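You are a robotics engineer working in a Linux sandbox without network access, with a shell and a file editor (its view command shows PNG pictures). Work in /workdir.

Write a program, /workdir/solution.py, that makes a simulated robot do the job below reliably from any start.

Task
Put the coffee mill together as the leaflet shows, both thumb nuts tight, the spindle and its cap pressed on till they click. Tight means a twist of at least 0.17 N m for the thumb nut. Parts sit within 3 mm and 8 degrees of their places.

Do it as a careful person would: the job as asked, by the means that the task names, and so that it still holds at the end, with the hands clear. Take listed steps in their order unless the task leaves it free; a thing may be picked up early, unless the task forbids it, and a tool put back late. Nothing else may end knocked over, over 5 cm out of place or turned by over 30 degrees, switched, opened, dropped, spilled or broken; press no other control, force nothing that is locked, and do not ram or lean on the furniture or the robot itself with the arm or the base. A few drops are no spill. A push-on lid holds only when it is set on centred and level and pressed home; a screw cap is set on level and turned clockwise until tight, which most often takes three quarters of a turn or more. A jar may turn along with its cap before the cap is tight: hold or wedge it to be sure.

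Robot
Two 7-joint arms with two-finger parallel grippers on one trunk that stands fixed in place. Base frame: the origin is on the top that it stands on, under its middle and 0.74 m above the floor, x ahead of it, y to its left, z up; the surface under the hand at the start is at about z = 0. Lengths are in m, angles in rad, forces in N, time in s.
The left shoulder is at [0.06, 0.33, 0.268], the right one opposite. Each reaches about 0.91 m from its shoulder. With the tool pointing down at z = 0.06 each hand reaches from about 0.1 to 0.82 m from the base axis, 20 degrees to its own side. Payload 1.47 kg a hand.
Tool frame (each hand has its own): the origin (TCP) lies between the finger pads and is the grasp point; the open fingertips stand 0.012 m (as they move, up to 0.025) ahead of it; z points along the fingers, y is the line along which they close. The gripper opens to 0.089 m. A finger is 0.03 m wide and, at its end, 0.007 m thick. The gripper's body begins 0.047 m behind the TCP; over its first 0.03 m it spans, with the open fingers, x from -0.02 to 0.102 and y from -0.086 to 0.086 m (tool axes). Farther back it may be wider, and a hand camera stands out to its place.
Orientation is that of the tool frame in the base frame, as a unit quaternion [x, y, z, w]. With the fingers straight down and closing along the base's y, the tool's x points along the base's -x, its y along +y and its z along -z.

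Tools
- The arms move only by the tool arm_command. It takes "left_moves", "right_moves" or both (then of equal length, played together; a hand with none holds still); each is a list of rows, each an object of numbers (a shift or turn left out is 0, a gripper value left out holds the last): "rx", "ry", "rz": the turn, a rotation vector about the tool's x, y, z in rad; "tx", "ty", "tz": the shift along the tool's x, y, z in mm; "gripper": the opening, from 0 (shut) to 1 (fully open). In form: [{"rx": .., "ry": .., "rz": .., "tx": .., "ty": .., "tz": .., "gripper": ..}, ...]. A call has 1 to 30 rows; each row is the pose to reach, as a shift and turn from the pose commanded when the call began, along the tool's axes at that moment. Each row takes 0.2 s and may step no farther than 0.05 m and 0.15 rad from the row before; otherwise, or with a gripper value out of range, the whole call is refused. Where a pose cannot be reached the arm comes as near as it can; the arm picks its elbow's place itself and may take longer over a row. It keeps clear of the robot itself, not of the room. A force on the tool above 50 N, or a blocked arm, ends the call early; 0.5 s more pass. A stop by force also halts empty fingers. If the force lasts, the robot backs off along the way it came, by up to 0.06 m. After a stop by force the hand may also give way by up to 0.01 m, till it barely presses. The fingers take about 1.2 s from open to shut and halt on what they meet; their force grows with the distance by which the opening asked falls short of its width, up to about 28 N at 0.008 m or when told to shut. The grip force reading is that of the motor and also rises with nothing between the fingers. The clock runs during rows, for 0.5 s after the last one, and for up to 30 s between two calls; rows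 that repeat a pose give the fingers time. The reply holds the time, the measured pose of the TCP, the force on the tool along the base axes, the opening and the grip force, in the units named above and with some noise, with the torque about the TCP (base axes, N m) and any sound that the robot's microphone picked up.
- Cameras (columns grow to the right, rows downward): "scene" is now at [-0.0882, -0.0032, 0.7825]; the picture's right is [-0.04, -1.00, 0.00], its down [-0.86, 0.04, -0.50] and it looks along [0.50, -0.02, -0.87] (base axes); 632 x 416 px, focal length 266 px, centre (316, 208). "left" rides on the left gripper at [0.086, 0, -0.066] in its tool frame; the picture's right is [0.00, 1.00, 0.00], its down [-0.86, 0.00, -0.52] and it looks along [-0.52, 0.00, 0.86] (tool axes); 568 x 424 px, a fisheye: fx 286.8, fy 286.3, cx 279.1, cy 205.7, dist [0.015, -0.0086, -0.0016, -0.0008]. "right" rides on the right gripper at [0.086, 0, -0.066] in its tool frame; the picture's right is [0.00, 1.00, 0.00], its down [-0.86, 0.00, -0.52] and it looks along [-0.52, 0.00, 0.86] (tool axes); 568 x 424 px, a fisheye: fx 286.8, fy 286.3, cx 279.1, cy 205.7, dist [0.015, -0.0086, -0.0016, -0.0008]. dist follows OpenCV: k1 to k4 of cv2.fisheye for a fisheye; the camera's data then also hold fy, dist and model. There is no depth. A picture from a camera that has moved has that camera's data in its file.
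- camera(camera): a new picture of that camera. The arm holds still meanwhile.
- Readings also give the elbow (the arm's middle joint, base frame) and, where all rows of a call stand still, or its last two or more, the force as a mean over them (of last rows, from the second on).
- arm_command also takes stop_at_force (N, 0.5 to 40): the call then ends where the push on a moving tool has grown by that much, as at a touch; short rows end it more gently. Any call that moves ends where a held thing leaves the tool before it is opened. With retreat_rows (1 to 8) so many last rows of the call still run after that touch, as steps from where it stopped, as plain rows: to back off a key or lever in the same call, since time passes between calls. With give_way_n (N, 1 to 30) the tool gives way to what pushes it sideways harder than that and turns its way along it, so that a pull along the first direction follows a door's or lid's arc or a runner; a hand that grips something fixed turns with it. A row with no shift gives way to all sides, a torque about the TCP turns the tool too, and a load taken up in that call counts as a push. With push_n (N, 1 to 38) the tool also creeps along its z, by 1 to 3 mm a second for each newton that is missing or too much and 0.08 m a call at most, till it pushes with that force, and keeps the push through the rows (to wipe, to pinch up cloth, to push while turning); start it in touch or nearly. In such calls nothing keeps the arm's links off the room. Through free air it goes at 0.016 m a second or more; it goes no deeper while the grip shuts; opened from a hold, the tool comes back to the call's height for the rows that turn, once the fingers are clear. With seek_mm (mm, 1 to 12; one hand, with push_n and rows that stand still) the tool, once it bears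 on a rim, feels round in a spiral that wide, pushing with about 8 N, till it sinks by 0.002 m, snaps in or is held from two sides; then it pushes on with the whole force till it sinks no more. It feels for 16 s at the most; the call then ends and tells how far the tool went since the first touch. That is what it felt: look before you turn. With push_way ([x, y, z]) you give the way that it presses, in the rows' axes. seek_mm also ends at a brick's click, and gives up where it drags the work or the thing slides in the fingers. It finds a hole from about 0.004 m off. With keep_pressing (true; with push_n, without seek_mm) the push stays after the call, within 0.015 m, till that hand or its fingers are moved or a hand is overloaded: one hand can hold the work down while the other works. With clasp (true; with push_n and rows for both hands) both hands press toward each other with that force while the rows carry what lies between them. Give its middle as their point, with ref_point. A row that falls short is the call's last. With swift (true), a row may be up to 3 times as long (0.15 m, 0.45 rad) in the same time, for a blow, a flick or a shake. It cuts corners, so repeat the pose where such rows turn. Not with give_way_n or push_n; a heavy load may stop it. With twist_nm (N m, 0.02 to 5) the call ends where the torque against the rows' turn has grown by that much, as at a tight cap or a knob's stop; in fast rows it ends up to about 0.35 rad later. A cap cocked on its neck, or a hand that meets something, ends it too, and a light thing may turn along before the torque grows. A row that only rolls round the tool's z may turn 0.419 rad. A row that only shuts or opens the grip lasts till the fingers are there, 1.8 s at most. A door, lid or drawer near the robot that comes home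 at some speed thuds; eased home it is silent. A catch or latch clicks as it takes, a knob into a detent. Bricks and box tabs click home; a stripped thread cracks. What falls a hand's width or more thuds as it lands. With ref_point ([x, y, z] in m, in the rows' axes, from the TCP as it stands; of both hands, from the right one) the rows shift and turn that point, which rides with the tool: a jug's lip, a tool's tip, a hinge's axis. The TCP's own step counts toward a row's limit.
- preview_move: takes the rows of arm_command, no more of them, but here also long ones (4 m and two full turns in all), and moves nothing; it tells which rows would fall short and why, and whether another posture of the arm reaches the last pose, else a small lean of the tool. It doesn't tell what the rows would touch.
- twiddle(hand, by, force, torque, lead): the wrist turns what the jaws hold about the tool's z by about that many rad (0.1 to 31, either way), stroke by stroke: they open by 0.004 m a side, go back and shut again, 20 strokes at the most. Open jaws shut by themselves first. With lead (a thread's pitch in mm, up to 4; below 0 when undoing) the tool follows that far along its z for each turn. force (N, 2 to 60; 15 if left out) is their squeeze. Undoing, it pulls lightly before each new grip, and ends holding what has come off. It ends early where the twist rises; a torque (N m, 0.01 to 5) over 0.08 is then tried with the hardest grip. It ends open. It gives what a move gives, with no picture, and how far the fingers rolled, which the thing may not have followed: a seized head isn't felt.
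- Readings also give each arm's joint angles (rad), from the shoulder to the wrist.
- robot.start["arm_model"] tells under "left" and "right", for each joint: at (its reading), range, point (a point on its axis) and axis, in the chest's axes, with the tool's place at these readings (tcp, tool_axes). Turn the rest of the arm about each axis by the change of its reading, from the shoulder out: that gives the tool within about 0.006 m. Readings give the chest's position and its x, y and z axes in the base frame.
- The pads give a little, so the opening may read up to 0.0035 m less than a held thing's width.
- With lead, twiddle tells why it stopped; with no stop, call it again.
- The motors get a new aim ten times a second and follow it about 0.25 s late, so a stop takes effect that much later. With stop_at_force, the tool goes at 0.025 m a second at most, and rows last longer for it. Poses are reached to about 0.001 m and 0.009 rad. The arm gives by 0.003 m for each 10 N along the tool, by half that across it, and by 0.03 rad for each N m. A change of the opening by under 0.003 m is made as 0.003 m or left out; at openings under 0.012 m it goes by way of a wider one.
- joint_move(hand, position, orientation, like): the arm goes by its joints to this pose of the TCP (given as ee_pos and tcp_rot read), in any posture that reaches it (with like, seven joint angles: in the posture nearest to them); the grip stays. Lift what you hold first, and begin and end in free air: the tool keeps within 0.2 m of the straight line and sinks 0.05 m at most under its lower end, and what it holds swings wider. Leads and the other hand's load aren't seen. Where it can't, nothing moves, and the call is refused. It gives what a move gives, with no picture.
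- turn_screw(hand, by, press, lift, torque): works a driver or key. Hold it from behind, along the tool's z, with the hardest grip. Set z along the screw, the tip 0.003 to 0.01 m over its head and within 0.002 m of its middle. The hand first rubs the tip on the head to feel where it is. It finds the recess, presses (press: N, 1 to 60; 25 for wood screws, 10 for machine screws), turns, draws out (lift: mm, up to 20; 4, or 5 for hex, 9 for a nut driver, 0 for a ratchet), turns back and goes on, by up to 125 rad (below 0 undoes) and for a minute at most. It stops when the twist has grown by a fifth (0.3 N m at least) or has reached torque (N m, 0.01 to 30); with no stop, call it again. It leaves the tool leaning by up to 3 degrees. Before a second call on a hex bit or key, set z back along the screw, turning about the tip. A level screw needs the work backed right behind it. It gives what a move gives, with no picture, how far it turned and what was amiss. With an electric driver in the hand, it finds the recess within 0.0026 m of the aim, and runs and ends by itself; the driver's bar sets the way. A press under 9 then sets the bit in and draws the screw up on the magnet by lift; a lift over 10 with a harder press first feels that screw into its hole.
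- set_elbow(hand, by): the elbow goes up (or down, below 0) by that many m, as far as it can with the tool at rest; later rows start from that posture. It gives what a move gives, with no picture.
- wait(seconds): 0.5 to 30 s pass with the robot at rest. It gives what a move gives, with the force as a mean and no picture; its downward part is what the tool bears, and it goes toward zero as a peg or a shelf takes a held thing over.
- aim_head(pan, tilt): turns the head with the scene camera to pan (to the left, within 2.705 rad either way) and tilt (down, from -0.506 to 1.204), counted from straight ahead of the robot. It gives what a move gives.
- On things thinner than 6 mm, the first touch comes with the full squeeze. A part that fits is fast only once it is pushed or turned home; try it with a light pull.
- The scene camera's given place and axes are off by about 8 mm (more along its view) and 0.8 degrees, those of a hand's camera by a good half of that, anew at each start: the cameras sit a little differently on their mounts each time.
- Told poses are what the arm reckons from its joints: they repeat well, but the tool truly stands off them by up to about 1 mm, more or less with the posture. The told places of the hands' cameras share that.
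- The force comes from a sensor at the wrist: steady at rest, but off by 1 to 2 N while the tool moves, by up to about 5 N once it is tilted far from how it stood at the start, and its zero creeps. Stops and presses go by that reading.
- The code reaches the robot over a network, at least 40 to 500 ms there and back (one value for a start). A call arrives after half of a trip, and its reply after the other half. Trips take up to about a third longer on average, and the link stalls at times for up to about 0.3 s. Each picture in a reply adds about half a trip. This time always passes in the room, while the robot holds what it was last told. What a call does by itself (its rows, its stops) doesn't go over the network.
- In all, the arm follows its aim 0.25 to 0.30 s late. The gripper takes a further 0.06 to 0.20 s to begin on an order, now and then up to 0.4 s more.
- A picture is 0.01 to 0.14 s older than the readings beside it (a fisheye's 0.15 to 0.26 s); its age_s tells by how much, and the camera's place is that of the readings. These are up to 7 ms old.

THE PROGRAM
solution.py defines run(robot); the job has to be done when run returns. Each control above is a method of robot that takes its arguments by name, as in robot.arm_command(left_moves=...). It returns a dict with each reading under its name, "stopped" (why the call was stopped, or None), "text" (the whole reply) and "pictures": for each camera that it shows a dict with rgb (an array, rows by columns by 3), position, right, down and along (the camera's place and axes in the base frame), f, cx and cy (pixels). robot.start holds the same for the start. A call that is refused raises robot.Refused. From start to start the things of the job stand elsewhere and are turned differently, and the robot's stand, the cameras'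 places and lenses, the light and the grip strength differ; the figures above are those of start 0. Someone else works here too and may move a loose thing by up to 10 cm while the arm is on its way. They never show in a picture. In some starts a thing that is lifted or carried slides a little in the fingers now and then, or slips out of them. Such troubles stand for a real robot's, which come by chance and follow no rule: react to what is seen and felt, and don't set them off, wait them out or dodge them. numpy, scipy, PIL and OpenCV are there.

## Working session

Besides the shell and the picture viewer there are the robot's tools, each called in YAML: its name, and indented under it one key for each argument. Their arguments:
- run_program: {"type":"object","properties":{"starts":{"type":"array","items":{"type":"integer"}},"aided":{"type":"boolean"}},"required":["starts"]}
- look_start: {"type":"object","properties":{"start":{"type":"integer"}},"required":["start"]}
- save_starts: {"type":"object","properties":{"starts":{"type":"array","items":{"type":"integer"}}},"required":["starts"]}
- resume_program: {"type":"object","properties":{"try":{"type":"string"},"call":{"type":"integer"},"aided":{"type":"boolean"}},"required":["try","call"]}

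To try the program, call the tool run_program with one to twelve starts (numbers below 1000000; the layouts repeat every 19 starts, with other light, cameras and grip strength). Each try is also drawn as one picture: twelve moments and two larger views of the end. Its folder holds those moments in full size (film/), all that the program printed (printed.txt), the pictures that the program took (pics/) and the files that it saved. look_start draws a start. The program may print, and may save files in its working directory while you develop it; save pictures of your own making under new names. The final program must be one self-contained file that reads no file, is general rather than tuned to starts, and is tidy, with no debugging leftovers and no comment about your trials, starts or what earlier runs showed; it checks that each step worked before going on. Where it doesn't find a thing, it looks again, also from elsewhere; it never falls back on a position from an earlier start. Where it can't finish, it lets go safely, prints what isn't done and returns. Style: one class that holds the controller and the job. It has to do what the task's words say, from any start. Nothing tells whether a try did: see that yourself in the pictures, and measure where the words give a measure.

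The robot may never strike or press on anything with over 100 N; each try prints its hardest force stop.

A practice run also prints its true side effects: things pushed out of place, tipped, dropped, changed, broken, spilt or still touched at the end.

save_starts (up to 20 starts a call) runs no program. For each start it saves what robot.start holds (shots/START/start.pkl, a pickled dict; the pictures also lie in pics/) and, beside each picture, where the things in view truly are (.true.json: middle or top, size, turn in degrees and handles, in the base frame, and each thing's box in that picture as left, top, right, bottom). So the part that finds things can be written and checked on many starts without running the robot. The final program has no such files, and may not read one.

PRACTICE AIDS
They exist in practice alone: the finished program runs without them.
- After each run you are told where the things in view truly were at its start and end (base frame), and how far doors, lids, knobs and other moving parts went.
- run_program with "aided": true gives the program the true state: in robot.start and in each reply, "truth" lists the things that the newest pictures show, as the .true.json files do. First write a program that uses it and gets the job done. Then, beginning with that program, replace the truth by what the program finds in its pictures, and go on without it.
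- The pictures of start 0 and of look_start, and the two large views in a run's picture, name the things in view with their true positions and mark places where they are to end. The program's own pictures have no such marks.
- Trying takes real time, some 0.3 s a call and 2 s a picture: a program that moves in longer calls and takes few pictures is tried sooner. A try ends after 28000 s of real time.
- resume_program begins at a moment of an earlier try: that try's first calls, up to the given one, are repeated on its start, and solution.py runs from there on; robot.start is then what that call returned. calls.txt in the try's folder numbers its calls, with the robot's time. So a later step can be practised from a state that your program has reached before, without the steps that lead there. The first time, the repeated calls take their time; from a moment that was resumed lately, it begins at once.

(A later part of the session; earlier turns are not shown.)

```bash
cd /workdir && cat src/a_head.py src/b_shapes.py src/c_parts.py
```

```text
import itertools
import re
from collections import Counter
from contextlib import suppress
from functools import lru_cache
from types import SimpleNamespace as Record

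import cv2
import numpy as np
from scipy import ndimage, optimize, spatial
from scipy.spatial.transform import Rotation

EX, EY, EZ = np.eye(3)
DEG = np.pi / 180


# ---------------------------------------------------------------- rigid motions

def pose(at=(0, 0, 0), axes=None):
    T = np.eye(4)
    T[:3, 3] = at
    if axes is not None:
        T[:3, :3] = axes
    return T


def turn(vector):
    return Rotation.from_rotvec(np.asarray(vector, float)).as_matrix()


def turn_of(R):
    return Rotation.from_matrix(R[:3, :3]).as_rotvec()


def spin(vector):
    return pose(axes=turn(vector))


def shifted(T, by):
    return pose(by) @ T


def nudged(T, step):
    """T shifted by step[:3] and turned by step[3:], both along its own axes."""
    return T @ pose(step[:3], turn(step[3:]))


def inverse(T):
    return pose(-T[:3, :3].T @ T[:3, 3], T[:3, :3].T)


def step_between(A, B):
    D = inverse(A) @ B
    return np.r_[D[:3, 3], turn_of(D)]


def apply(T, points):
    return np.asarray(points, float) @ T[:3, :3].T + T[:3, 3]


def length(v):
    return np.sqrt(np.sum(np.square(v), -1))


def unit(v):
    v = np.asarray(v, float)
    return v / (length(v)[..., None] + 1e-12)


def level_way(heading):
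    return np.array([np.cos(heading), np.sin(heading), 0.0])


def heading_of(v):
    return np.arctan2(v[1], v[0])


def angle_between(a, b):
    return np.arccos(np.clip(unit(a) @ unit(b), -1, 1))


def swing(a, b):
    """The least turn that takes direction a to direction b."""
    axis = np.cross(a, b)
    if length(axis) < 1e-9:
        axis = np.cross(a, EX if abs(unit(a)[0]) < 0.9 else EY)
    return turn(unit(axis) * angle_between(a, b))


def upright(T, height=0.0):
    """The level pose at this height that is most like T."""
    return pose((T[0, 3], T[1, 3], height), turn(EZ * heading_of(T[:3, 0])))


def tool_axes(heading, lean=0.0):
    """Fingers down, the camera's side toward heading; lean tips the wrist toward that side."""
    x = level_way(heading)
    return np.c_[x, np.cross(-EZ, x), -EZ] @ turn(-lean * EY)


# ---------------------------------------------------------------- shapes

def block(x, y, z, stuff):
    low, high = np.array([x, y, z], float).T
    return Record(round=False, frame=pose((low + high) / 2), half=(high - low) / 2, stuff=stuff,
                  holes=[])


def tube(z, radius, stuff, bore=0.0, frame=np.eye(4)):
    """A cylinder or, with two radii, a cone along the frame's z."""
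    radii = np.broadcast_to(np.array(radius, float), 2)
    return Record(round=True, frame=frame @ pose((0, 0, np.mean(z))), radii=radii, stuff=stuff,
                  half=np.array([radii.max(), radii.max(), (z[1] - z[0]) / 2]),
                  holes=[(0.0, bore)] if bore else [])


def drilled(solid, *holes):
    solid.holes = list(holes)
    return solid


def depth_in(solid, points):
    """Roughly the distance of points from a solid's surface, above zero inside."""
    x, y, z = np.moveaxis((points - solid.frame[:3, 3]) @ solid.frame[:3, :3], -1, 0)
    depth = solid.half[2] - np.abs(z)
    if solid.round:
        share = np.clip(z / (2 * solid.half[2]) + 0.5, 0, 1)
        radius = solid.radii[0] + share * (solid.radii[1] - solid.radii[0])
        depth = np.minimum(depth, radius - np.sqrt(x * x + y * y))
    else:
        depth = np.minimum(depth, np.minimum(solid.half[0] - np.abs(x), solid.half[1] - np.abs(y)))
    for at, bore in solid.holes:
        depth = np.minimum(depth, np.sqrt((x - at) ** 2 + y * y) - bore)
    return depth


def depth_in_any(solids, points):
    return np.max([depth_in(s, points) for s in solids], axis=0)


def placed(solids, T):
    return [Record(**{**vars(s), "frame": T @ s.frame}) for s in solids]


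def hidden(solids, points, eye):
    """Which points the solids hide from the eye."""
    ways = unit(eye - points)
    out = np.zeros(len(points), bool)
    for s in solids:
        start = (points - s.frame[:3, 3]) @ s.frame[:3, :3]
        rate = ways @ s.frame[:3, :3] + 1e-9
        a, b = (-s.half - start) / rate, (s.half - start) / rate
        enter = np.maximum(np.minimum(a, b).max(1), 0.6)
        leave = np.minimum(np.maximum(a, b).min(1), length(eye - points))
        k = np.flatnonzero((leave > enter) & ~out)
        if len(k):
            along = enter[k, None] + (leave - enter)[k, None] * np.linspace(0.02, 0.98, 16)
            probes = points[k, None] + along[..., None] * ways[k, None]
            out[k] = (depth_in(s, probes) > 0.12).any(1)
    return out


def creases(solid, gap):
    """Points along a solid's edges, with their tangents."""
    rims = [(at, bore, side) for at, bore in solid.holes for side in (-1, 1)]
    if solid.round:
        rims += [(0, solid.radii[0], -1), (0, solid.radii[1], 1)]
    for at, radius, side in rims:
        a = np.linspace(0, 2 * np.pi, max(16, int(2 * np.pi * radius / gap)), endpoint=False)
        yield (np.c_[at + radius * np.cos(a), radius * np.sin(a), 0 * a + side * solid.half[2]],
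               np.c_[-np.sin(a), np.cos(a), 0 * a])
    if not solid.round:
        for axis, u, v in itertools.product(range(3), (-1, 1), (-1, 1)):
            n = max(1, int(2 * solid.half[axis] / gap))
            points = np.roll(np.c_[(np.arange(n) + 0.5) * 2 / n - 1, [u] * n, [v] * n], axis, 1)
            yield points * solid.half, np.tile(np.eye(3)[axis], (n, 1))


def flanks(solid, eye, gap):
    """Points along the two lines where a round solid's side turns away from the eye."""
    x, y, z = apply(inverse(solid.frame), eye)
    slope = (solid.radii[1] - solid.radii[0]) / (2 * solid.half[2])
    cosine = (solid.radii.mean() + slope * z) / (np.hypot(x, y) + 1e-9)
    n = int(2 * solid.half[2] / gap + 0.5)
    if abs(cosine) < 0.98 and n:
        h = ((np.arange(n) + 0.5) * 2 / n - 1) * solid.half[2]
        for side in (-1, 1):
            out = level_way(np.arctan2(y, x) + side * np.arccos(cosine))
            yield (np.outer(solid.radii.mean() + slope * h, out) + np.outer(h, EZ),
                   np.tile(unit(slope * out + EZ), (n, 1)))


def gathered(solids, curves):
    found = [(apply(s.frame, p), t @ s.frame[:3, :3].T) for s in solids for p, t in curves(s)]
    if not found:
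        return np.zeros((0, 3)), np.zeros((0, 3))
    return np.concatenate([p for p, _ in found]), np.concatenate([t for _, t in found])


def shape(*solids, gap=1.5):
    """A rigid thing made of solids, with the edges where its surface truly bends."""
    points, tangents = gathered(solids, lambda s: creases(s, gap))
    u = unit(np.cross(tangents, [0.31, 0.53, 0.79]))
    v = np.cross(tangents, u)
    a = np.linspace(0, 2 * np.pi, 24, endpoint=False)[:, None, None]
    filled = (depth_in_any(solids, points + 0.25 * (np.cos(a) * u + np.sin(a) * v)) > 0).mean(0)
    keep = (filled < 0.43) | ((filled > 0.62) & (filled < 0.9))
    return Record(solids=solids, gap=gap, points=points[keep], tangents=tangents[keep],
                  round=all(s.round for s in solids),
                  middle=(points.min(0) + points.max(0)) / 2, hull=points)


def outline(thing, eye):
    """The edges of a thing that an eye, given in the thing's frame, can see."""
    side, along = gathered([s for s in thing.solids if s.round], lambda s: flanks(s, eye, thing.gap))
    points, tangents = np.r_[thing.points, side], np.r_[thing.tangents, along]
    seen = ~hidden(thing.solids, points, eye)
    return points[seen], tangents[seen]


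# ---------------------------------------------------------------- the mill and what lies around it

POST = 44.0
BOARD = block((-125, 125), (-110, 110), (0, 8), "blue")
KNOB = pose((0, 0, 17.5)) @ spin(-EY * np.pi / 2)

# The case's x runs from post to post and its drawer opens toward -y. Each part's z points up as it
# is to sit, from its underside.
SHAPES = {
    "case": shape(
        block((-64.7, 64.7), (-64.7, 64.7), (5, 11), "green"),
        block((-52.3, -29.6), (-51.5, 51.5), (11, 53.8), "green"),
        block((29.6, 52.3), (-51.5, 51.5), (11, 53.8), "green"),
        block((-29.6, 29.6), (40, 51.5), (11, 53.8), "green"),
        block((-55.75, 55.75), (-55.75, 55.75), (53.8, 60.2), "green"),
        tube((60.2, 71.4), 30.7, "dark", bore=24.9),
        tube((60.2, 71.4), 8.65, "dark", bore=4.2),
        *[tube((60.2, 142.9), 2.6, "steel", frame=pose((x, 0, 0))) for x in (-POST, POST)], gap=3),
    "drawer": shape(
        block((-19, 67), (-28, 28), (0, 3.5), "wood"),
        block((-19, 67), (-28, -24.7), (3.5, 36.5), "wood"),
        block((-19, 67), (24.7, 28), (3.5, 36.5), "wood"),
        block((63.7, 67), (-24.7, 24.7), (3.5, 36.5), "wood"),
        block((-19, -15.7), (-24.7, 24.7), (3.5, 36.5), "wood"),
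        block((-24, -19), (-29, 29), (0, 38), "brown"),
        tube((24, 32.5), 3.4, "brass", frame=KNOB), tube((32.5, 41.5), 7.3, "brass", frame=KNOB), gap=3),
    "spindle": shape(tube((0, 109.5), 3.8, "steel"), gap=2),
    "cone": shape(tube((0, 14.7), (15, 9.3), "dark", bore=4.6), tube((14.7, 23.8), 9.2, "dark", bore=4.6)),
    "ring": shape(tube((0, 23.8), 23.8, "steel", bore=18.7), gap=2),
    "spring": shape(tube((0, 21.2), 6.9, "steel", bore=4.9)),
    "washer": shape(tube((0, 3.6), 11.8, "brass", bore=4.8)),
    "hopper": shape(tube((0, 14), 30.1, "copper", bore=24.6), tube((14, 50.4), 30.1, "copper", bore=28.3),
                    gap=2.5),
    "bridge": shape(drilled(block((-56.3, 56.3), (-12, 12), (0, 6.8), "green"),
                            (-POST, 3.7), (0, 4.6), (POST, 3.7)), gap=2),
    "nut": shape(tube((0, 4), 6.5, "brass", bore=3.4), tube((4, 14), 12.1, "brass", bore=3.4)),
    "collar": shape(tube((0, 17.6), 14.9, "dark", bore=4.6)),
    "crank": shape(tube((0, 11.8), 9.9, "steel", bore=4.4), block((8, 82.6), (-5, 5), (3, 5.5), "steel"),
                   tube((5.5, 25), 2.7, "steel", frame=pose((76, 0, 0))), gap=2),
    "cap": shape(tube((0, 10.6), 8.55, "brass", bore=4), tube((10.6, 13.2), 6.5, "brass"),
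                 tube((13.2, 16.8), (8.55, 5.5), "brass")),
    "grip": shape(tube((0, 12), (9.5, 8.4), "brown", bore=3.3), tube((12, 23.3), (8.4, 12.25), "brown"),
                  tube((23.3, 30.2), 12.25, "brown"), tube((30.2, 35), (12.25, 7), "brown")),
    "board": shape(BOARD, gap=4),
    "burr board": shape(
        BOARD, tube((8, 33.5), 13, "blue", bore=4.6, frame=pose((80, 80, 0))),
        tube((8, 18), 3.5, "blue", frame=pose((-5, 5, 0))), tube((8, 19.5), 3.5, "blue", frame=pose((-5, -70, 0))),
        tube((8, 16), 7, "blue", frame=pose((-5, -70, 0))), gap=4),
    "crank board": shape(
        BOARD, *[block((x - 2.7, x + 2.7), (y - 15, y + 15), (8, 16), "blue")
                 for x, y in ((-67, 80), (-23, 80), (-84, -70), (-22, -70))],
        tube((8, 20), 2.4, "blue", frame=pose((85, -69, 0))), gap=4),
    "table": shape(block((-403, 403), (-603, 603), (-1, 0), "wood"), gap=20),
    "leaflet": shape(*placed([block((0, 1), (-210, 210), (0, 302), "paper")], spin(EY * 29.3 * DEG)), gap=10),
}

# The parts that come on a stand of their own, with their places on each board.
STANDS = {"burr board": {"spindle": (80, 80, 8), "spring": (-5, 5, 8), "washer": (-5, -70, 16)},
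          "crank board": {"bridge": (-45, 80, 16)}}

# The leaflet's steps in order: where each part is to sit on the case, and the heights of its underside
# at which it has to pass a rim on its way down.
STEPS = {name: Record(kind=name.split()[-1], pose=pose(at, turn(EZ * np.pi / 2 * (name == "drawer"))),
                      rims=np.array([*rims, at[2]]) - at[2], way=max([*rims, at[2]]) - at[2])
         for name, at, *rims in (
             ("drawer", (0, -33, 12)), ("spindle", (0, 0, 60), 71.4), ("cone", (0, 0, 72), 169.5),
             ("ring", (0, 0, 60.3), 169.5, 71.4), ("spring", (0, 0, 96), 169.5), ("washer", (0, 0, 117.6), 169.5),
             ("hopper", (0, 0, 72), 169.5, 83), ("bridge", (0, 0, 122.3), 169.5, 143),
             ("first nut", (-POST, 0, 135.2), 143), ("second nut", (POST, 0, 135.2), 143),
             ("collar", (0, 0, 129.4), 169.5), ("crank", (0, 0, 147.3), 169.5), ("cap", (0, 0, 160.3), 169.5),
             ("grip", (76, 0, 152.8), 172.3))}
HOVER = 19.0

# How far the drawer stands out when it is set on the case's ledge, and when it is let go.
ALL_OUT, HALF_OUT = 95.0, 41.0
GRIP_SEAT = inverse(STEPS["crank"].pose) @ STEPS["grip"].pose
HUB = pose(5.9 * EZ)

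# The crank's hub has play on the spindle, so its arm hangs by these angles: bare, and under the cap.
BARE_DROOP, CAPPED_DROOP = 5.5 * DEG, 2.4 * DEG

# The posts' pitch, the height of a thumb nut that is down on the bridge, and the twist to tighten it to.
PITCH, NUT_DOWN, TIGHT = 1.0, 129.2, 0.25

# The parts that click home, with the forces to try on them while they are in the fingers.
PRESSES = {"spindle": (18,), "cap": (12, 18)}

# Where each part is held: its width between the fingers, and the heights that have this width.
WAISTS = {"drawer": (56.3, 8, 36), "spindle": (8, 52, 100), "cone": (18.4, 18, 23.8), "ring": (47.6, 0, 23.8),
          "spring": (14, 0, 22), "washer": (23.6, 0, 3.6), "hopper": (60.2, 0, 50), "bridge": (24, 0, 6.8),
          "nut": (24.2, 4, 14), "collar": (29.8, 0, 17.6), "crank": (19.8, 0, 11.8), "cap": (17.1, 0, 13),
          "grip": (24.5, 22, 31)}
CONE_FOOT = 29.5, 0, 5.5


def middle_of(part):
    return apply(part.pose, SHAPES[part.kind].middle)


def hanging_crank(heading, droop):
    """The crank's pose on the case, with the rim of its hub on the collar."""
    return STEPS["crank"].pose @ pose(9.9 * droop * EZ) @ HUB @ spin(heading * EZ) @ spin(droop * EY) @ inverse(HUB)


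def odd_tilts(kind):
    """The tilts besides upright at which a part may be found."""
    return {"drawer": (10, -10), "crank": (180, 90, -90), "bridge": (90,), "spindle": (90,), "spring": (30, 90),
            "washer": (20,), "hopper": (12, 90, 180), "ring": (18, 90)}.get(kind, (24, 48, 90, 180))
```

```bash
cd /workdir && cat src/d_vision.py src/d_zcolour.py src/e_arm.py
```

```text
# ---------------------------------------------------------------- pictures

def make_view(picture, hand):
    """A picture with its lens, its told place and its field of edge directions."""
    rgb = picture["rgb"].astype(np.float32)
    smooth = cv2.GaussianBlur(rgb, (0, 0), 0.7)
    tone = np.log(smooth + 14)
    gx = cv2.Scharr(tone, -1, 1, 0) / 32
    gy = cv2.Scharr(tone, -1, 0, 1) / 32
    xx, yy, xy = (gx * gx).mean(2), (gy * gy).mean(2), (gx * gy).mean(2)
    floor = 0.022 ** 2 + 2 * np.median(xx + yy)
    axes = Rotation.from_matrix(np.c_[picture["right"], picture["down"], picture["along"]])
    return Record(hand=hand, rgb=smooth, floor=floor,
                  fields={0: np.dstack([xx - yy, 2 * xy]) / (xx + yy + floor)[..., None]},
                  told=pose(1000 * np.asarray(picture["position"]), axes.as_matrix()),
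                  focal=np.array([picture["f"], picture.get("fy", picture["f"])]),
                  centre=np.array([picture["cx"], picture["cy"]]), dist=picture.get("dist"),
                  blinds=[])


def recamera(view, error):
    return Record(**{**vars(view), "camera": view.camera @ error})


def project(view, points):
    c = (points - view.camera[:3, 3]) @ view.camera[:3, :3]
    radius = np.hypot(c[..., 0], c[..., 1]) + 1e-9
    angle = np.arctan2(radius, c[..., 2])
    if view.dist is None:
        spread = np.tan(np.minimum(angle, 1.4))
    else:
        spread = angle * np.polyval([*view.dist[::-1], 1], np.minimum(angle, 1.4) ** 2)
    return c[..., :2] * (spread / radius)[..., None] * view.focal + view.centre


def in_picture(view, pixels, margin=4):
    size = np.array(view.rgb.shape[1::-1])
    inside = np.all((pixels > margin) & (pixels < size - 1 - margin), -1)
    return inside if view.dist is None else inside & (length(pixels - view.centre) < 290)


def sample(image, pixels):
    """The image's values at pixels, given as rows of rows."""
    return cv2.remap(image, pixels.astype(np.float32), None, cv2.INTER_LINEAR,
                     borderMode=cv2.BORDER_REPLICATE)


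def traces(view, thing, T, others=()):
    """The thing's edges in a view: points, pixels, normals, and how the pixels move with the points."""
    eye = view.camera[:3, 3]
    points, tangents = outline(thing, apply(inverse(T), eye))
    points, tangents = apply(T, points), tangents @ T[:3, :3].T
    pixels = project(view, points)
    keep = in_picture(view, pixels) & ~hidden([*view.blinds, *others], points, eye)
    keep &= length(np.cross(tangents, unit(points - eye))) > 0.25
    points, tangents, pixels = points[keep], tangents[keep], pixels[keep]
    rates = (project(view, points[:, None] + 0.05 * np.eye(3)) - pixels[:, None]) / 0.05
    along = np.einsum("nk,nkd->nd", tangents, rates)
    normals = unit(along[:, ::-1] * [1, -1])
    return Record(points=points, pixels=pixels, normals=normals, rates=rates,
                  across=np.einsum("nkd,nd->nk", rates, normals))


def grid(reach, step):
    """Level shifts that cover a square or, with two reaches, an oblong."""
    x, y = (np.arange(-int(r / step), int(r / step) + 1) * step for r in np.broadcast_to(reach, 2))
    return np.stack(np.meshgrid(x, y, [0.0]), -1).reshape(-1, 3)


def project_shifted(view, points, shifts):
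    """The pixels of points for each shift; for a small thing, from how its middle's surroundings move."""
    middle = points.mean(0)
    if len(shifts) < 20 or length(points - middle).max() > 70:
        return project(view, points + shifts[:, None])
    probes = middle + np.r_[np.zeros((1, 3)), np.eye(3)]
    moves = project(view, probes + shifts[:, None]) - project(view, probes)
    return project(view, points) + moves[:, :1] + (points - middle) @ (moves[:, 1:] - moves[:, :1])


def agreement(view, thing, T, shifts, blur=0.0):
    """How well the thing's edges lie along those in the view, for each shift of its pose."""
    trace = traces(view, thing, T)
    if len(trace.points) < 8:
        return np.zeros(len(shifts))
    blur = round(2 * blur) / 2
    if blur not in view.fields:
        view.fields[blur] = cv2.GaussianBlur(view.fields[0], (0, 0), blur)
    x, y = trace.normals.T
    found = sample(view.fields[blur], project_shifted(view, trace.points, shifts))
    return (found[..., 0] @ (x * x - y * y) + found[..., 1] @ (2 * x * y)) / len(x)


def best_match(views, thing, poses, shifts, blur):
    """The shifted pose, of all those given, that agrees best with the views."""
    scores = np.array([sum(agreement(v, thing, T, shifts, blur) for v in views) for T in poses]) / len(views)
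    i, k = np.unravel_index(np.argmax(scores), scores.shape)
    return Record(pose=shifted(poses[i], shifts[k]), score=scores[i, k])


def edge_peaks(view, trace, reach):
    """For each traced point, the offsets along its normal at which edges lie, and their strengths."""
    steps = np.arange(-reach - 1.5, reach + 1.6, 0.5)
    normals = trace.normals[:, None]
    lines = trace.pixels[:, None] + steps[:, None] * normals
    sideways = normals[..., ::-1] * [1, -1]
    colour = sum(sample(view.rgb, lines + k * sideways) for k in (-1.2, 0, 1.2)) / 3
    change = colour[:, 2:] - colour[:, :-2]
    size = length(change)
    before, here, after = size[:, :-2], size[:, 1:-1], size[:, 2:]
    offsets = steps[2:-2] + np.clip(0.25 * (after - before) / (2 * here - before - after + 1e-6), -0.3, 0.3)
    contrast = np.mean((change / (colour[:, 1:-1] + 14))[:, 1:-1] ** 2, -1)
    strength = contrast / (contrast + view.floor) * ((here >= before) & (here > after))
    best = np.argsort(-strength, 1)[:, :5]
    return np.take_along_axis(offsets, best, 1), np.take_along_axis(strength, best, 1) ** 2


def sliding(by, turning=1e-4):
    """The slack of a thing that can only slide and turn on a level top."""
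    return [by, by, 0.01, 1e-4, 1e-4, turning]


def fit(views, thing, T, slack, reach=(6, 3, 2), others=(), pivot=np.eye(4), lens=None):
    """Moves a thing till its edges lie on those in the views.

    slack is how far it may stray from T: three lengths and three angles along the axes of pivot, a
    frame in the thing. With lens, a like set of six, the common error of the cameras is found too.
    """
    T = prior = T @ pivot
    stiffness = 1 / np.square(np.r_[slack, [1e-6] * 6 if lens is None else lens])
    error, support, count = np.eye(4), 0.0, 0
    for span in reach:
        rows, offsets, strengths = [], [], []
        for view in views:
            view = recamera(view, error)
            trace = traces(view, thing, T @ inverse(pivot), others)
            if len(trace.points):
                pulls = [(trace.across @ F[:3, :3], apply(inverse(F), trace.points)) for F in (T, view.camera)]
                own, eye = (np.c_[a, np.cross(p, a)] for a, p in pulls)
                rows.append(np.c_[own, -eye])
                peaks = edge_peaks(view, trace, span)
                offsets.append(peaks[0])
                strengths.append(peaks[1])
        if not rows:
            break
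        J, offsets, strengths = map(np.concatenate, (rows, offsets, strengths))
        strayed = np.r_[step_between(prior, T), step_between(np.eye(4), error)]
        step = np.zeros(12)
        for width in np.geomspace(0.6 * span, max(0.2 * span, 0.55), 8):
            misses = offsets - (J @ step)[:, None]
            odds = strengths * np.exp(-0.5 * (misses / width) ** 2)
            weights = odds / (odds.sum(1, keepdims=True) + 0.15)
            trust = weights.sum(1) / (3 * width) ** 2
            H = (J.T * trust) @ J + np.diag(stiffness)
            pull = J.T @ (weights * misses).sum(1) / (3 * width) ** 2
            step += np.linalg.solve(H, pull - stiffness * (strayed + step))
        T, error = nudged(T, step[:6]), nudged(error, step[6:])
        support, count = float(odds.max(1).mean()), len(J)
    return Record(pose=T @ inverse(pivot), support=support, count=count, error=error)


# ---------------------------------------------------------------- colours

# Each stuff's brightness, redness and blueness against the table's wood, and how widely they stray.
COLOURS = {"table": ((0, 0, 0), (0.16, 0.04, 0.06)), "shade": ((-0.3, 0, 0), (0.12, 0.03, 0.05)),
           "blue": ((-0.1, -0.47, 0.55), (0.3, 0.09, 0.11)),
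           "green": ((-0.5, -0.5, 0.0), (0.35, 0.13, 0.12)), "brass": ((0, 0.04, -0.6), (0.55, 0.1, 0.22)),
           "dark": ((-0.8, -0.15, 0.2), (0.35, 0.09, 0.11)), "steel": ((0, -0.18, 0.22), (0.55, 0.06, 0.08)),
           "brown": ((-0.6, 0.07, 0.0), (0.3, 0.08, 0.12)), "copper": ((-0.8, 0.5, -0.4), (0.6, 0.2, 0.25)),
           "wood": ((-0.35, 0.1, -0.17), (0.55, 0.05, 0.09))}


def tints(rgb):
    tone = np.log(rgb + 6)
    return np.stack([tone.mean(-1), tone[..., 0] - tone[..., 1], tone[..., 2] - tone[..., 1]], -1)


def likeness(view, stuff):
    """For each pixel, the odds that it shows this stuff rather than the table or a board."""
    if stuff not in view.fields:
        tint = tints(view.rgb) - view.wood

        def density(name):
            mean, spread = np.float32(COLOURS[name])
            return (1 + np.square((tint - mean) / spread) @ np.float32([0.2] * 3)) ** -4 / spread.prod()

        own, rivals = density(stuff), [name for name in ("table", "shade", "blue") if name != stuff]
        view.fields[stuff] = own / (own + 6 + sum(map(density, rivals)))
    return view.fields[stuff]


@lru_cache(None)
def innards(kind):
    """Points inside a thing, away from its edges, by stuff."""
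    points = {}
    for solid in SHAPES[kind].solids:
        drawn = apply(solid.frame, np.random.default_rng(0).uniform(-1, 1, (int(20 + solid.half.prod() ** 0.5), 3))
                      * solid.half)
        points.setdefault(solid.stuff, []).append(drawn[depth_in(solid, drawn) > 0.7])
    return {stuff: np.random.default_rng(0).permutation(np.concatenate(p))[:40] for stuff, p in points.items()}


def colour_match(view, kind, T, shifts):
    """How much of a thing, for each shift of its pose, shows its own colours."""
    return np.mean([sample(likeness(view, stuff), project_shifted(view, apply(T, points), shifts)).mean(1)
                    for stuff, points in innards(kind).items()], 0)


def rating(views, kind, T, shifts=np.zeros((1, 3)), blur=0.0):
    """How well a part at a pose suits the views in edges and colour, for each shift of the pose."""
    return sum(agreement(v, SHAPES[kind], T, shifts, blur) + 0.3 * colour_match(v, kind, T, shifts)
               for v in views) / len(views)


def attitudes(kind, tilts):
    """Turns of a part that tip its z by each of the tilts, toward all sides."""
    found = []
    for tilt in tilts:
        if not SHAPES[kind].round:
            headings = range(0, 180 if kind == "bridge" else 360, 8)
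            found += [turn(EZ * a * DEG) @ turn(EX * tilt * DEG) for a in headings]
        else:
            count = int(1 + min(length(SHAPES[kind].hull).max(), 60) * 0.8 * abs(np.sin(tilt * DEG)))
            found += [turn(EZ * a * 2 * np.pi / count) @ turn(EY * tilt * DEG) for a in range(count)]
    return found
# ---------------------------------------------------------------- the robot's own body

HANDS = ("left", "right")
SIDE = {"left": 1, "right": -1}
UPPER_ARM, FOREARM, WRIST = np.array([[52.5, 0, 293], [-77.5, 0, 342.5], [-76, 0, 247]])
JOINT_LOW = np.array([-3.05, -2.02, -3.05, -0.05, -3.05, -1.65, -3.05])
JOINT_HIGH = np.array([3.05, 2.05, 3.05, 3.15, 3.05, 3.10, 3.05])
FLANGE = turn(EZ * np.pi)
MOUNT = pose((86.4, 0, -65.9), turn(-0.5428 * EY) @ turn(EZ * np.pi / 2))
LENS_SLACK = np.array([4, 4, 4, 0.012, 0.012, 0.012])
WIDEST = 88.7

# The case's rounded edges make it seem farther from a camera than it is, by this much.
ROUNDING = pose((0, -0.3, 1.0))


def shoulder(hand):
    return np.array([60.0, 330.0 * SIDE[hand], 268.0])


def joint_signs(hand):
    return np.array([-SIDE[hand], 1, -SIDE[hand], 1, -SIDE[hand], 1, -SIDE[hand]])


def turns(axis, angles):
    return Rotation.from_rotvec(np.outer(angles, axis)).as_matrix()


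def arm_frames(hand, joints):
    """For rows of joint angles: the tool's poses, and balls (middle, radius) that fill the arm."""
    q = np.atleast_2d(joints) * joint_signs(hand)
    upper = turns(EZ, q[:, 0]) @ turns(EY, q[:, 1]) @ turns(EZ, q[:, 2])
    fore = upper @ turns(EY, q[:, 3])
    last = fore @ turns(EZ, q[:, 4]) @ turns(EY, q[:, 5])
    start = shoulder(hand)
    elbow = start + upper @ UPPER_ARM
    wrist = elbow + fore @ FOREARM
    tools = np.tile(np.eye(4), (len(q), 1, 1))
    tools[:, :3, :3] = last @ turns(EZ, q[:, 6]) @ FLANGE
    tools[:, :3, 3] = wrist + last @ WRIST
    balls = [(start + upper @ [0, 0, 220], 70), (elbow, 75), (elbow + fore @ [-70, 0, 70], 65),
             (elbow + fore @ [-77, 0, 160], 55), (elbow + fore @ [-77, 0, 250], 55), (wrist, 55),
             (wrist + last @ [-76, 0, -20], 50), (wrist + last @ [-76, 0, 50], 48)]
    return tools, np.stack([b for b, _ in balls], 1), np.array([r for _, r in balls])


def postures(hand, T):
    """All joint angles that put the tool at T, for the last joint in small steps."""
    q7 = np.tile(np.arange(-2.9, 2.91, 0.05), 2)
    branch = np.repeat([1, -1], len(q7) // 2)
    last = T[:3, :3] @ FLANGE.T @ turns(EZ, -q7)
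    to_wrist = T[:3, 3] - last @ WRIST - shoulder(hand)
    a, b = length(UPPER_ARM), length(FOREARM)
    bend = (length(to_wrist) ** 2 - a * a - b * b) / (2 * a * b)
    q4 = np.arccos(np.clip(bend, -1, 1)) + angle_between(UPPER_ARM, FOREARM)
    elbow = turns(EY, q4)
    u1 = unit(UPPER_ARM + elbow @ FOREARM)
    u3 = np.cross(u1, EY)
    way, pin = unit(to_wrist), last[:, :, 1]
    shared = (way * pin).sum(1)
    e1 = pin - shared[:, None] * way
    swivel = -shared * (elbow[:, :, 2] * u1).sum(1) / ((elbow[:, :, 2] * u3).sum(1) * length(e1) + 1e-12)
    psi = branch * np.arccos(np.clip(swivel, -1, 1))
    n = np.cos(psi)[:, None] * unit(e1) + np.sin(psi)[:, None] * np.cross(way, unit(e1))
    upper = np.stack([way, np.cross(n, way), n], 2) @ np.stack([u1, 0 * u1 + EY, u3], 1)
    rest = (upper @ elbow).transpose(0, 2, 1) @ last
    q = np.c_[np.arctan2(upper[:, 1, 2], upper[:, 0, 2]), np.arccos(np.clip(upper[:, 2, 2], -1, 1)),
              np.arctan2(upper[:, 2, 1], -upper[:, 2, 0]), q4, np.arctan2(-rest[:, 0, 1], rest[:, 1, 1]),
              np.arctan2(-rest[:, 2, 0], rest[:, 2, 2]), q7]
    q = q[(np.abs(bend) < 0.97) & (np.abs(swivel) < 1)]
    other = q * [1, -1, 1, 1, 1, 1, 1] - np.pi * np.sign(q) * [1, 0, 1, 0, 0, 0, 0]
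    q = np.r_[q, other] * joint_signs(hand)
    return q[np.all((q > JOINT_LOW + 0.1) & (q < JOINT_HIGH - 0.1), 1)]


def rest_pose(hand, height=460):
    return pose((310, 325 * SIDE[hand], height), tool_axes(-SIDE[hand] * np.pi / 2))


@lru_cache(None)
def rest_joints(hand):
    q = postures(hand, rest_pose(hand))
    return q[np.argmin(q[:, 2] ** 2 + q[:, 4] ** 2 + (q[:, 5] < 0))]


def tip_reach(opening):
    """How far the fingertips stand ahead of the TCP."""
    return np.sqrt(55 ** 2 - (opening / 2 - 9) ** 2) - 29.9


@lru_cache(None)
def gripper(opening):
    """The hand's solids in the tool frame, at an opening in whole millimetres."""
    tip, y = tip_reach(opening), opening / 2
    solids = [block((-21, 29), (-54, 54), (-80, -47), "hand"),
              block((-38, 38), (-52, 52), (-165, -80), "hand"),
              block((-60, -30), (-20, 20), (-126, -79), "hand"),
              block((72, 112), (-17, 17), (-104, -62), "hand"),
              block((30, 80), (-7, 7), (-130, -88), "hand")]
    knuckle = 56 + 0.36 * opening
    for s in (-1, 1):
        solids += [block((-15, 15), sorted((s * y, s * (y + 7))), (tip - 11, tip), "finger"),
                   block((-15, 15), sorted((s * y, s * (y + 13.5))), (tip - 39, tip - 10), "finger"),
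                   block((-16, 16), sorted((s * (y + 4), s * (y + 20))), (tip - 66, tip - 39), "finger"),
                   block((-8, 8), sorted((s * (y + 18), s * (y + 36))), (tip - 75, tip - 48), "finger"),
                   block((-8, 8), sorted((s * (y + 30), s * (knuckle + 2))), (tip - 95, tip - 59), "finger")]
    return solids
```

```bash
cd /workdir && cat src/f_space.py src/f_zgrips.py src/g_motion.py
```

```text
# ---------------------------------------------------------------- keeping clear

def skin(solids, gap):
    """Points on solids, near enough to each other to show where they meet others."""
    def curves(s):
        yield from creases(s, gap)
        if s.round:
            a = np.linspace(0, 2 * np.pi, max(6, int(2 * np.pi * s.half[0] / gap)), endpoint=False)
            for z in np.arange(gap - s.half[2], s.half[2], gap):
                ring = np.c_[np.cos(a), np.sin(a), 0 * a] * np.interp(z, [-s.half[2], s.half[2]], s.radii)
                yield ring + z * EZ, ring
        else:
            corners = np.array(list(itertools.product((-1, 1), repeat=3))) * s.half
            yield corners, corners
    return gathered(solids, curves)[0]


def body(solids, gap=5.0):
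    points = skin(solids, gap)
    return Record(solids=list(solids), points=points, low=points.min(0), high=points.max(0))


def moved(thing, T):
    points = apply(T, thing.points)
    return Record(solids=placed(thing.solids, T), points=points, low=points.min(0), high=points.max(0))


def joined(*things):
    points = np.concatenate([thing.points for thing in things])
    return Record(solids=[s for thing in things for s in thing.solids], points=points,
                  low=points.min(0), high=points.max(0))


@lru_cache(None)
def part_body(kind):
    return body(SHAPES[kind].solids)


@lru_cache(None)
def hand_body(opening):
    return body(gripper(opening), 9.0)


def clearance(thing, poses, obstacles, enough=25.0):
    """The least gap, up to enough, between a body at any of the poses and the obstacles."""
    points = np.concatenate([apply(T, thing.points) for T in poses])
    low, high = points.min(0) - enough, points.max(0) + enough
    gap, near = enough, []
    for o in obstacles:
        if np.all(o.low < high) and np.all(o.high > low):
            close = points[np.all((points > o.low - enough) & (points < o.high + enough), 1)]
            if len(close):
                gap = min(gap, -depth_in_any(o.solids, close).max())
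            near.append(o.points[np.all((o.points > low) & (o.points < high), 1)])
    if near and gap > 0:
        near = np.concatenate(near)
        near = np.concatenate([apply(inverse(T), near) for T in poses])
        near = near[np.all((near > thing.low - enough) & (near < thing.high + enough), 1)]
        if len(near):
            gap = min(gap, -depth_in_any(thing.solids, near).max())
    return gap


def line(A, B, gap=12.0):
    """Poses along the straight way from A to B."""
    step = step_between(A, B)
    count = int(max(length(step[:3]), 100 * length(step[3:])) / gap) + 2
    return [nudged(A, share * step) for share in np.linspace(0, 1, count)]


def way_out(load, T, height, obstacles):
    """A free pose, at this height or T's own, that a hand gets to straight from T; or None.

    Near the robot's own frame the way slants away from it.
    """
    feet = [(T[:3, 3] - foot) * [1, 1, 0] for foot in (*map(shoulder, HANDS), -20 * EX)]
    away = min(feet, key=length)
    for by in (0, 35, 80) if length(away) < 260 else (0,):
        free = shifted(T, max(0, height - T[2, 3]) * EZ + by * unit(away))
        if clearance(load, [free], obstacles, 16) >= 16:
            gap = clearance(load, line(T, free, 20)[1:], obstacles, 3)
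            if gap >= 3 or gap > clearance(load, [T], obstacles, 3):
                return free
    return None


def column(hand, margin=0):
    """An arm's foot and shoulder, with a margin round them."""
    solids = [tube((0, 15), 66, "robot"), tube((15, 170), 54 + min(1.2 * margin, 54), "robot"),
              tube((170, 345 + margin), 66 + margin, "robot"), block((-115, -40), (-32, 32), (10, 100), "robot")]
    return body(placed(solids, pose(shoulder(hand) * [1, 1, 0])), 25)


def other_hand(hand):
    return HANDS[1 - HANDS.index(hand)]


def slabs(*spans):
    return [body([block(*span, "room")], 2000) for span in spans]


MAST = body([tube((0, 85), 51, "robot"), block((-110, 70), (-27, 27), (80, 111), "robot"),
             block((-70, 12), (-20, 20), (110, 800), "robot")], 12)
FRAME = [*map(column, HANDS), MAST]

# The robot keeps each arm a little off its own column and well off the other's.
KEEP_OFF = {hand: [column(hand, 8), column(other_hand(hand), 63), MAST] for hand in HANDS}
FLOOR = slabs(((-900, 1500), (-1500, 1500), (-300, 0)))

# What stands around the table, counted from its middle: the far wall, the left wall with its
# window and sill, and the things on the counter to the right.
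SURROUNDINGS = slabs(((400, 1500), (-1500, 1500), (0, 1500)), ((-50, 500), (600, 1500), (0, 1500)),
                     ((-1200, 500), (600, 1500), (0, 240)), ((-1200, 500), (690, 1500), (0, 1500)),
                     ((-1200, 10), (548, 700), (160, 245)), ((-1200, 500), (-1500, -690), (0, 320)))

# Places on the left half of the table to look at, each with the camera's side and slant in degrees.
MAIN_PLACES = (90, 160, 20, 12), (400, 200, 180, 12), (480, 380, 180, 12), (280, 400, 0, 12)
FAR_PLACES = (60, 480, -20, 35), (620, 330, 180, 30), (-30, 170, -20, 35), (300, 60, 90, 20), (330, 520, -90, 25)
# ---------------------------------------------------------------- ways to hold a part

LEANS = (0, 9, 14, -14, 19, 25, -25, 35, -35, 45, -45, -55)


def turnings(kind):
    """The turns that leave a part as it is: about its own z and, for the plain rod, end over end."""
    step, middle = 15 if SHAPES[kind].round else 180 if kind == "bridge" else 360, pose(SHAPES[kind].middle)
    flips = [middle @ spin(EY * a) @ inverse(middle) for a in ((0, np.pi) if kind == "spindle" else (0,))]
    return [flip @ spin(EZ * a * DEG) for flip in flips for a in range(0, 360, step)]


def rest_tilts(kind, from_below):
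    """The tilts at which a part may be set down; one that is upside down is righted by stages."""
    return (90,) if kind == "spindle" else (75, 90, 120) if from_below else (0, 90)


@lru_cache(None)
def grips(kind, from_below=False):
    """Tool poses in a part's frame that close across its waist, the best ones first.

    Each has its pivot: a frame between the pads, with the part's z and the fingers closing along y.
    """
    width, low, high = CONE_FOOT if from_below and kind == "cone" else WAISTS[kind]
    tip, span = tip_reach(width), high - low
    waist = np.outer(np.linspace(low, high, 49), EZ)
    flip = pose((low + high) * EZ, turn(np.pi * EY)) if from_below else np.eye(4)
    heights = [low - 3, low - 1.5, *(high - d for d in (48, 36, 27, 20, 15, 12, 9, 7, 5.5) if d < span), low]
    sides = np.arange(0, 360, {"crank": 30, "drawer": 180}.get(kind, 360)) * DEG
    lengthwise = itertools.product(sides, LEANS, heights, (0, 10, -10), [0])
    crosswise = itertools.product(sides, (65, -65, 78, -78, 90, -90, 104, -104), [(low + high) / 2], (0, 10, -10),
                                  {min(width / 2 - 1.5, 7), 2})
    found = []
    for side, lean, height, aside, depth in (*lengthwise, *crosswise):
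        G = flip @ pose(height * EZ, tool_axes(side, lean * DEG)) @ pose((aside * np.sign(lean), 0, depth - tip))
        x, _, z = apply(inverse(G), waist).T
        between = (np.abs(x) < 14) & (z < tip + 0.01) & (z > tip - 36)
        overlap = span * between.mean()
        if (overlap >= min(5.0, 0.9 * span) and (lean or not aside) and (span < 12 or height >= low)
                and clearance(hand_body(round(width + 2)), [G], [part_body(kind)], 1) > 0.2):
            firmness = min(overlap + max(0, low - height), 30)
            cost = (0.25 * bool(lean) + abs(lean) / 25 + 0.015 * abs(aside) + 5 / firmness
                    + 0.4 * abs(np.sin(side)) + 0.2 * (depth == 2))
            found.append(Record(pose=G, width=width, side=side, lean=lean, cost=cost, from_below=from_below,
                                pivot=pose(waist[between].mean(0), turn(side * EZ))))
    return sorted(found, key=lambda g: g.cost)
class Trouble(Exception):
    """A step did not go as it should."""


class NoWay(Trouble):
    """The arm cannot get there."""


class MillAssembler:
    """Drives the robot and puts the coffee mill together."""

    def __init__(self, robot):
        self.robot = robot
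        self.now = robot.start
        self.mount = dict.fromkeys(HANDS, MOUNT)
        self.wood = {}
        self.chance = np.random.default_rng(0)
        self.room = FLOOR
        self.fixtures = []
        self.boards = []
        self.stands = []
        self.unseen = slabs(((-100, 900), (-900, 900), (0, 150)))
        self.barred = []
        self.case = None
        self.case_in_doubt = False
        self.loose = []
        self.last_seen = {}
        self.doubts = []
        self.set_aside = set()
        self.built = {}
        self.held = dict.fromkeys(HANDS)
        self.busy = HANDS[0]
        self.snapped = False

    # ------------------------------------------------------------ readings and plain moves

    def call(self, control, **arguments):
        """Uses a control, and heeds what was heard and whether a held part is still there."""
        try:
            reply = getattr(self.robot, control)(**arguments)
        except self.robot.Refused as refusal:
            raise NoWay(str(refusal)) from None
        if "left_ee_pos" not in reply:
            return reply
        self.now, heard = reply, str(reply.get("heard"))
        self.snapped |= "snap" in heard or "click" in heard
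        if "pop" in heard:
            self.snapped = False
            for name in {"spindle", "cap"} & set(self.built):
                self.built[name].home = False
        for hand, part in self.held.items():
            if part and (self.opening(hand) < part.grip.width - 5 or "left the tool" in str(reply["stopped"])):
                self.held[hand] = None
                self.last_seen[part.kind] = self.tool(hand)[:3, 3]
                self.set_fingers(hand, part.grip.width + 4)
                raise Trouble("the " + part.kind + " slipped out of the fingers")
        return reply

    def tool(self, hand):
        return pose(1000 * np.array(self.now[hand + "_ee_pos"]),
                    Rotation.from_quat(self.now[hand + "_tcp_rot"]).as_matrix())

    def joints(self, hand):
        return np.array(self.now[hand + "_joint angles"])

    def opening(self, hand):
        return 1000 * self.now[hand + "_opening"]

    def force(self, hand):
        return np.array(self.now[hand + "_ft_force"])

    def is_at(self, hand, goal, within=3.0):
        step = step_between(self.tool(hand), goal)
        return length(step[:3]) < within and length(step[3:]) < 0.03

    def follow(self, hand, poses, **options):
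        """Moves through poses, one to a row where they are near enough; tells whether it got to the last."""
        way = [self.tool(hand)]
        for T in poses:
            step = step_between(way[-1], T)
            count = int(max(length(step[:3]) / 40, length(step[3:]) / 0.12)) + 1
            way += [nudged(way[-1], step * (k + 1) / count) for k in range(count)]
        for first in range(1, len(way), 30):
            stretch = way[first:first + 30]
            rows = [dict(zip(("tx", "ty", "tz", "rx", "ry", "rz"), step_between(self.tool(hand), T).tolist()))
                    for T in stretch]
            reply = self.call("arm_command", **{hand + "_moves": rows}, **options)
            if reply["stopped"] or not self.is_at(hand, stretch[-1], 5):
                return False
        return True

    def glide(self, hand, goal, pace=35.0, **options):
        """Moves straight to goal by pace millimetres a row."""
        return self.follow(hand, line(self.tool(hand), goal, pace)[1:], **options)

    def lift(self, hand, by, pace=20.0, **options):
        return self.glide(hand, shifted(self.tool(hand), by * EZ), pace, **options)

    def set_fingers(self, hand, opening):
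        self.call("arm_command", **{hand + "_moves": [{"gripper": float(np.clip(opening / WIDEST, 0, 1))}]})

    # ------------------------------------------------------------ ways through the room

    def mill(self, without=()):
        """The case and the parts on it, as obstacles."""
        if self.case is None:
            return []
        return [moved(part_body("case"), self.case)] + [
            moved(part_body(part.kind), self.case @ part.pose)
            for name, part in self.built.items() if name not in without]

    def loose_bodies(self, without=()):
        return [moved(part_body(p.kind), p.pose) for p in self.loose if not any(p is w for w in without)]

    def things(self, without=()):
        """All that stands on the table."""
        return [*self.fixtures, *FRAME, *self.mill(), *self.loose_bodies(without)]

    def obstacles(self, hand, without=(), parked=True):
        """What a hand has to keep off, with the other arm at its rest or else where it now is."""
        other = other_hand(hand)
        tools, balls, radii = arm_frames(other, rest_joints(other) if parked else self.joints(other))
        balls = [*zip(balls[0], radii + 25), *((apply(tools[0], at), 75) for at in ((0, 0, -45), (50, 0, -95)))]
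        arm = body([tube((-r, r), r, "robot", frame=pose(at)) for at, r in balls], 60)
        return [*self.room, *self.unseen, *self.fixtures, *KEEP_OFF[hand], *self.mill(), arm,
                *self.loose_bodies(without)]

    def arm_is_clear(self, hand, joints, obstacles):
        """Which rows of joint angles keep the arm off the obstacles and off its own foot."""
        _, balls, radii = arm_frames(hand, joints)
        own = KEEP_OFF[hand][0]
        clear = np.all(depth_in_any(own.solids, balls[:, 4:]) < -radii[4:], 1)
        low, high = balls.min((0, 1)) - 90, balls.max((0, 1)) + 90
        for o in obstacles:
            if o is not own and np.all(o.low < high) and np.all(o.high > low):
                clear &= np.all(depth_in_any(o.solids, balls) < -radii - 8, 1)
        return clear

    def is_barred(self, hand, T):
        """Whether the hand has lately failed to get to a pose like this."""
        return any(h == hand and length(step_between(B, T) / np.repeat([60, 0.4], 3)) < 1 for h, B in self.barred)

    def posture(self, hand, poses, obstacles):
        """The best joint angles at the first pose from which the arm can go on through the others.

        Gives them with their awkwardness, or None.
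        """
        later = cost = None
        for T in poses[::-1]:
            q = [] if self.is_barred(hand, T) else postures(hand, T)
            q = q[self.arm_is_clear(hand, q, obstacles)] if len(q) else q
            if not len(q):
                return None
            tight = np.maximum(0, 0.45 - np.minimum(q - JOINT_LOW, JOINT_HIGH - q))
            own = 0.5 * q[:, 2] ** 2 + 0.25 * q[:, 4] ** 2 + 12 * (tight ** 2).sum(1) + 1.5 * (q[:, 5] < 0)
            own = own / len(poses)
            if later is not None:
                change = length(q[:, None] - later)
                own += np.min(np.where(change < 1.3, 0.3 * change ** 2 + cost, np.inf), 1)
            later, cost = q, own
        best = np.argmin(cost + 0.02 * length(later - self.joints(hand)))
        return Record(joints=later[best], cost=cost[best]) if np.isfinite(cost[best]) else None

    def load(self, hand):
        """The hand and what it holds, as one body in the tool's frame."""
        own, part = hand_body(round(self.opening(hand))), self.held[hand]
        return joined(own, moved(part_body(part.kind), part.hold)) if part else own

    def swing_is_clear(self, hand, start, end, obstacles, gap=15):
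        """Whether a swing of the joints keeps clear, and keeps near the straight way as joint_move demands."""
        way = np.linspace(start, end, int(np.abs(end - start).max() / 0.08) + 3)
        tools = arm_frames(hand, way)[0]
        places = tools[:, :3, 3]
        stray = length(places[:, None] - np.linspace(places[0], places[-1], 20)).min(1).max()
        return (stray < 190 and places[:, 2].min() > places[[0, -1], 2].min() - 45
                and self.arm_is_clear(hand, way[1:], obstacles).all()
                and clearance(self.load(hand), tools, obstacles, gap) >= gap)

    def swing_to(self, hand, goal, joints):
        try:
            reply = self.call("joint_move", hand=hand, position=(goal[:3, 3] / 1000).tolist(),
                              orientation=Rotation.from_matrix(goal[:3, :3]).as_quat().tolist(),
                              like=joints.tolist())
        except NoWay:
            return False
        if reply["stopped"]:
            raise Trouble("the arm met something on its way")
        return True

    def route(self, hand, start, end, obstacles, tries):
        """Joint angles to swing through from start to end: straight, or by a waypoint drawn by chance."""
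        if not tries:
            return [end] if self.swing_is_clear(hand, start, end, obstacles) else None
        for spread in np.linspace(0.3, 1.5, tries):
            middle = start + self.chance.uniform(0.15, 0.85) * (end - start)
            T = arm_frames(hand, middle)[0][0]
            by = spread * self.chance.normal(size=4)
            at = np.minimum(T[:3, 3] + [80 * by[0] + 30, 70 * by[1], 60 * abs(by[2])], [900, 900, 520])
            via = postures(hand, pose(at, turn(0.7 * by[3] * EZ) @ T[:3, :3]))
            via = via[self.arm_is_clear(hand, via, obstacles)] if len(via) else via
            if len(via):
                via = via[np.argmin(length(via - middle))]
                if (self.swing_is_clear(hand, via, end, obstacles)
                        and self.swing_is_clear(hand, start, via, obstacles)):
                    return [via, end]
        return None

    def travel(self, hand, goal, then=()):
        """Takes the hand over everything to goal, in a posture that also suits the poses after it."""
        self.park(other_hand(hand))
        self.busy = hand
        if not (self.cross(hand, goal, then) or self.cross(hand, rest_pose(hand)) and self.cross(hand, goal, then)):
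            self.barred.append((hand, goal))
            raise NoWay("no way for the arm")

    def cross(self, hand, goal, then=()):
        """Rises no more than it must, swings across and comes down."""
        obstacles, load = self.obstacles(hand, parked=False), self.load(hand)
        for tries, height in itertools.product((0, 14), (0, 100, 140, 180, 220, 260, 300, 350)):
            here, joints = self.tool(hand), self.joints(hand)
            end = way_out(load, goal, height, obstacles)
            start = None if end is None else way_out(load, here, height, obstacles)
            plan = start is not None and self.posture(hand, [*line(end, goal, 80)[:-1], goal, *then], obstacles)
            if not plan:
                continue
            risen = joints[None] if self.is_at(hand, start) else np.r_[postures(hand, start), [joints + 1]]
            stops = self.route(hand, risen[np.argmin(length(risen - joints))], plan.joints, obstacles, tries)
            if not stops:
                continue
            if not self.is_at(hand, start):
                self.glide(hand, start)
                if not self.swing_is_clear(hand, self.joints(hand), stops[0], obstacles, 8):
                    continue
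            if (all(self.swing_to(hand, arm_frames(hand, via)[0][0], via) for via in stops[:-1])
                    and self.swing_to(hand, end, plan.joints)):
                return self.is_at(hand, goal) or self.glide(hand, goal)
        return False

    def park(self, hand, height=460):
        rest = rest_pose(hand, height)
        if self.is_at(hand, rest, 10) or self.cross(hand, rest):
            return
        self.rise(hand)
        self.draw_in(hand)
        if not self.cross(hand, rest):
            raise NoWay("no way for the arm to its rest")

    def rise(self, hand):
        """Takes a hand straight up over the mill's height, as far as nothing is above it."""
        height = self.tool(hand)[2, 3]
        if height < 230:
            self.lift(hand, 230 - height, stop_at_force=15)

    def draw_in(self, hand):
        """Brings the hand straight toward its shoulder, away from whatever it stands near."""
        T = self.tool(hand)
        out = (T[:3, 3] - shoulder(hand)) * [1, 1, 0]
        T[:3, 3] = shoulder(hand) * [1, 1, 0] + 250 * unit(out) + max(T[2, 3], 300) * EZ
        self.glide(hand, T)

    # ------------------------------------------------------------ taking pictures

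    def look(self, hand):
        self.call("wait", seconds=0.5)
        view = make_view(self.call("camera", camera=hand)["pictures"][hand], hand)
        view.tool, view.wood = self.tool(hand), self.wood.get(hand)
        view.camera = view.tool @ self.mount[hand]
        view.blinds = placed(gripper(round(self.opening(hand))), view.tool)
        del view.blinds[1:5]
        return view

    def vantage(self, hand, target, distance, heading, slant, apart=(), subject=()):
        """A tool pose from which the camera sees target, as near as may be to the wished direction.

        heading is the side of the target on which the camera stands and slant its angle from
        straight above; apart lists directions that have been looked from already.
        """
        obstacles, load = self.obstacles(hand), self.load(hand)
        screens = [s for thing in self.things(subject) for s in thing.solids if depth_in(s, target) < -12]
        options = []
        for turned, tipped, far in itertools.product(np.arange(-180, 180, 20) * DEG,
                                                     np.array([0, -15, 15, -30]) * DEG, (1, 1.2, 1.5, 2)):
            way = np.sin(slant + tipped) * level_way(heading + turned) + np.cos(slant + tipped) * EZ
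            alike = sum(max(0, 0.7 - angle_between(way, other)) for other in apart)
            cost = 0.5 * abs(turned) + 2 * abs(tipped) + 3 * (far - 1) + 8 * alike
            options.append((cost, way * distance * far, tool_axes(heading + turned, slant + tipped - 31 * DEG)))
        best = None
        for cost, offset, axes in sorted(options, key=lambda o: o[0]):
            if best and cost > best[0]:
                break
            T = pose(target + offset - axes @ MOUNT[:3, 3], axes)
            if clearance(load, [T, shifted(T, 40 * EZ), shifted(T, 90 * EZ)], obstacles, 17) < 17:
                continue
            plan = self.posture(hand, [T], obstacles)
            if plan and not hidden(screens, target[None], target + offset)[0]:
                if best is None or cost + plan.cost < best[0]:
                    best = cost + plan.cost, T

    def look_at(self, hand, target, distance, heading, slant=31 * DEG, earlier=(), subject=()):
        """A view of a point, in a list that is empty if the hand gets to no place to look from."""
        target = np.asarray(target, float)
        apart = [view.camera[:3, 3] - target for view in earlier]
        for _ in range(3):
            T = self.vantage(hand, target, distance, heading, slant, apart, subject)
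            if T is None:
                break
            with suppress(NoWay):
                self.travel(hand, T)
                return [self.look(hand)]
        return []
```

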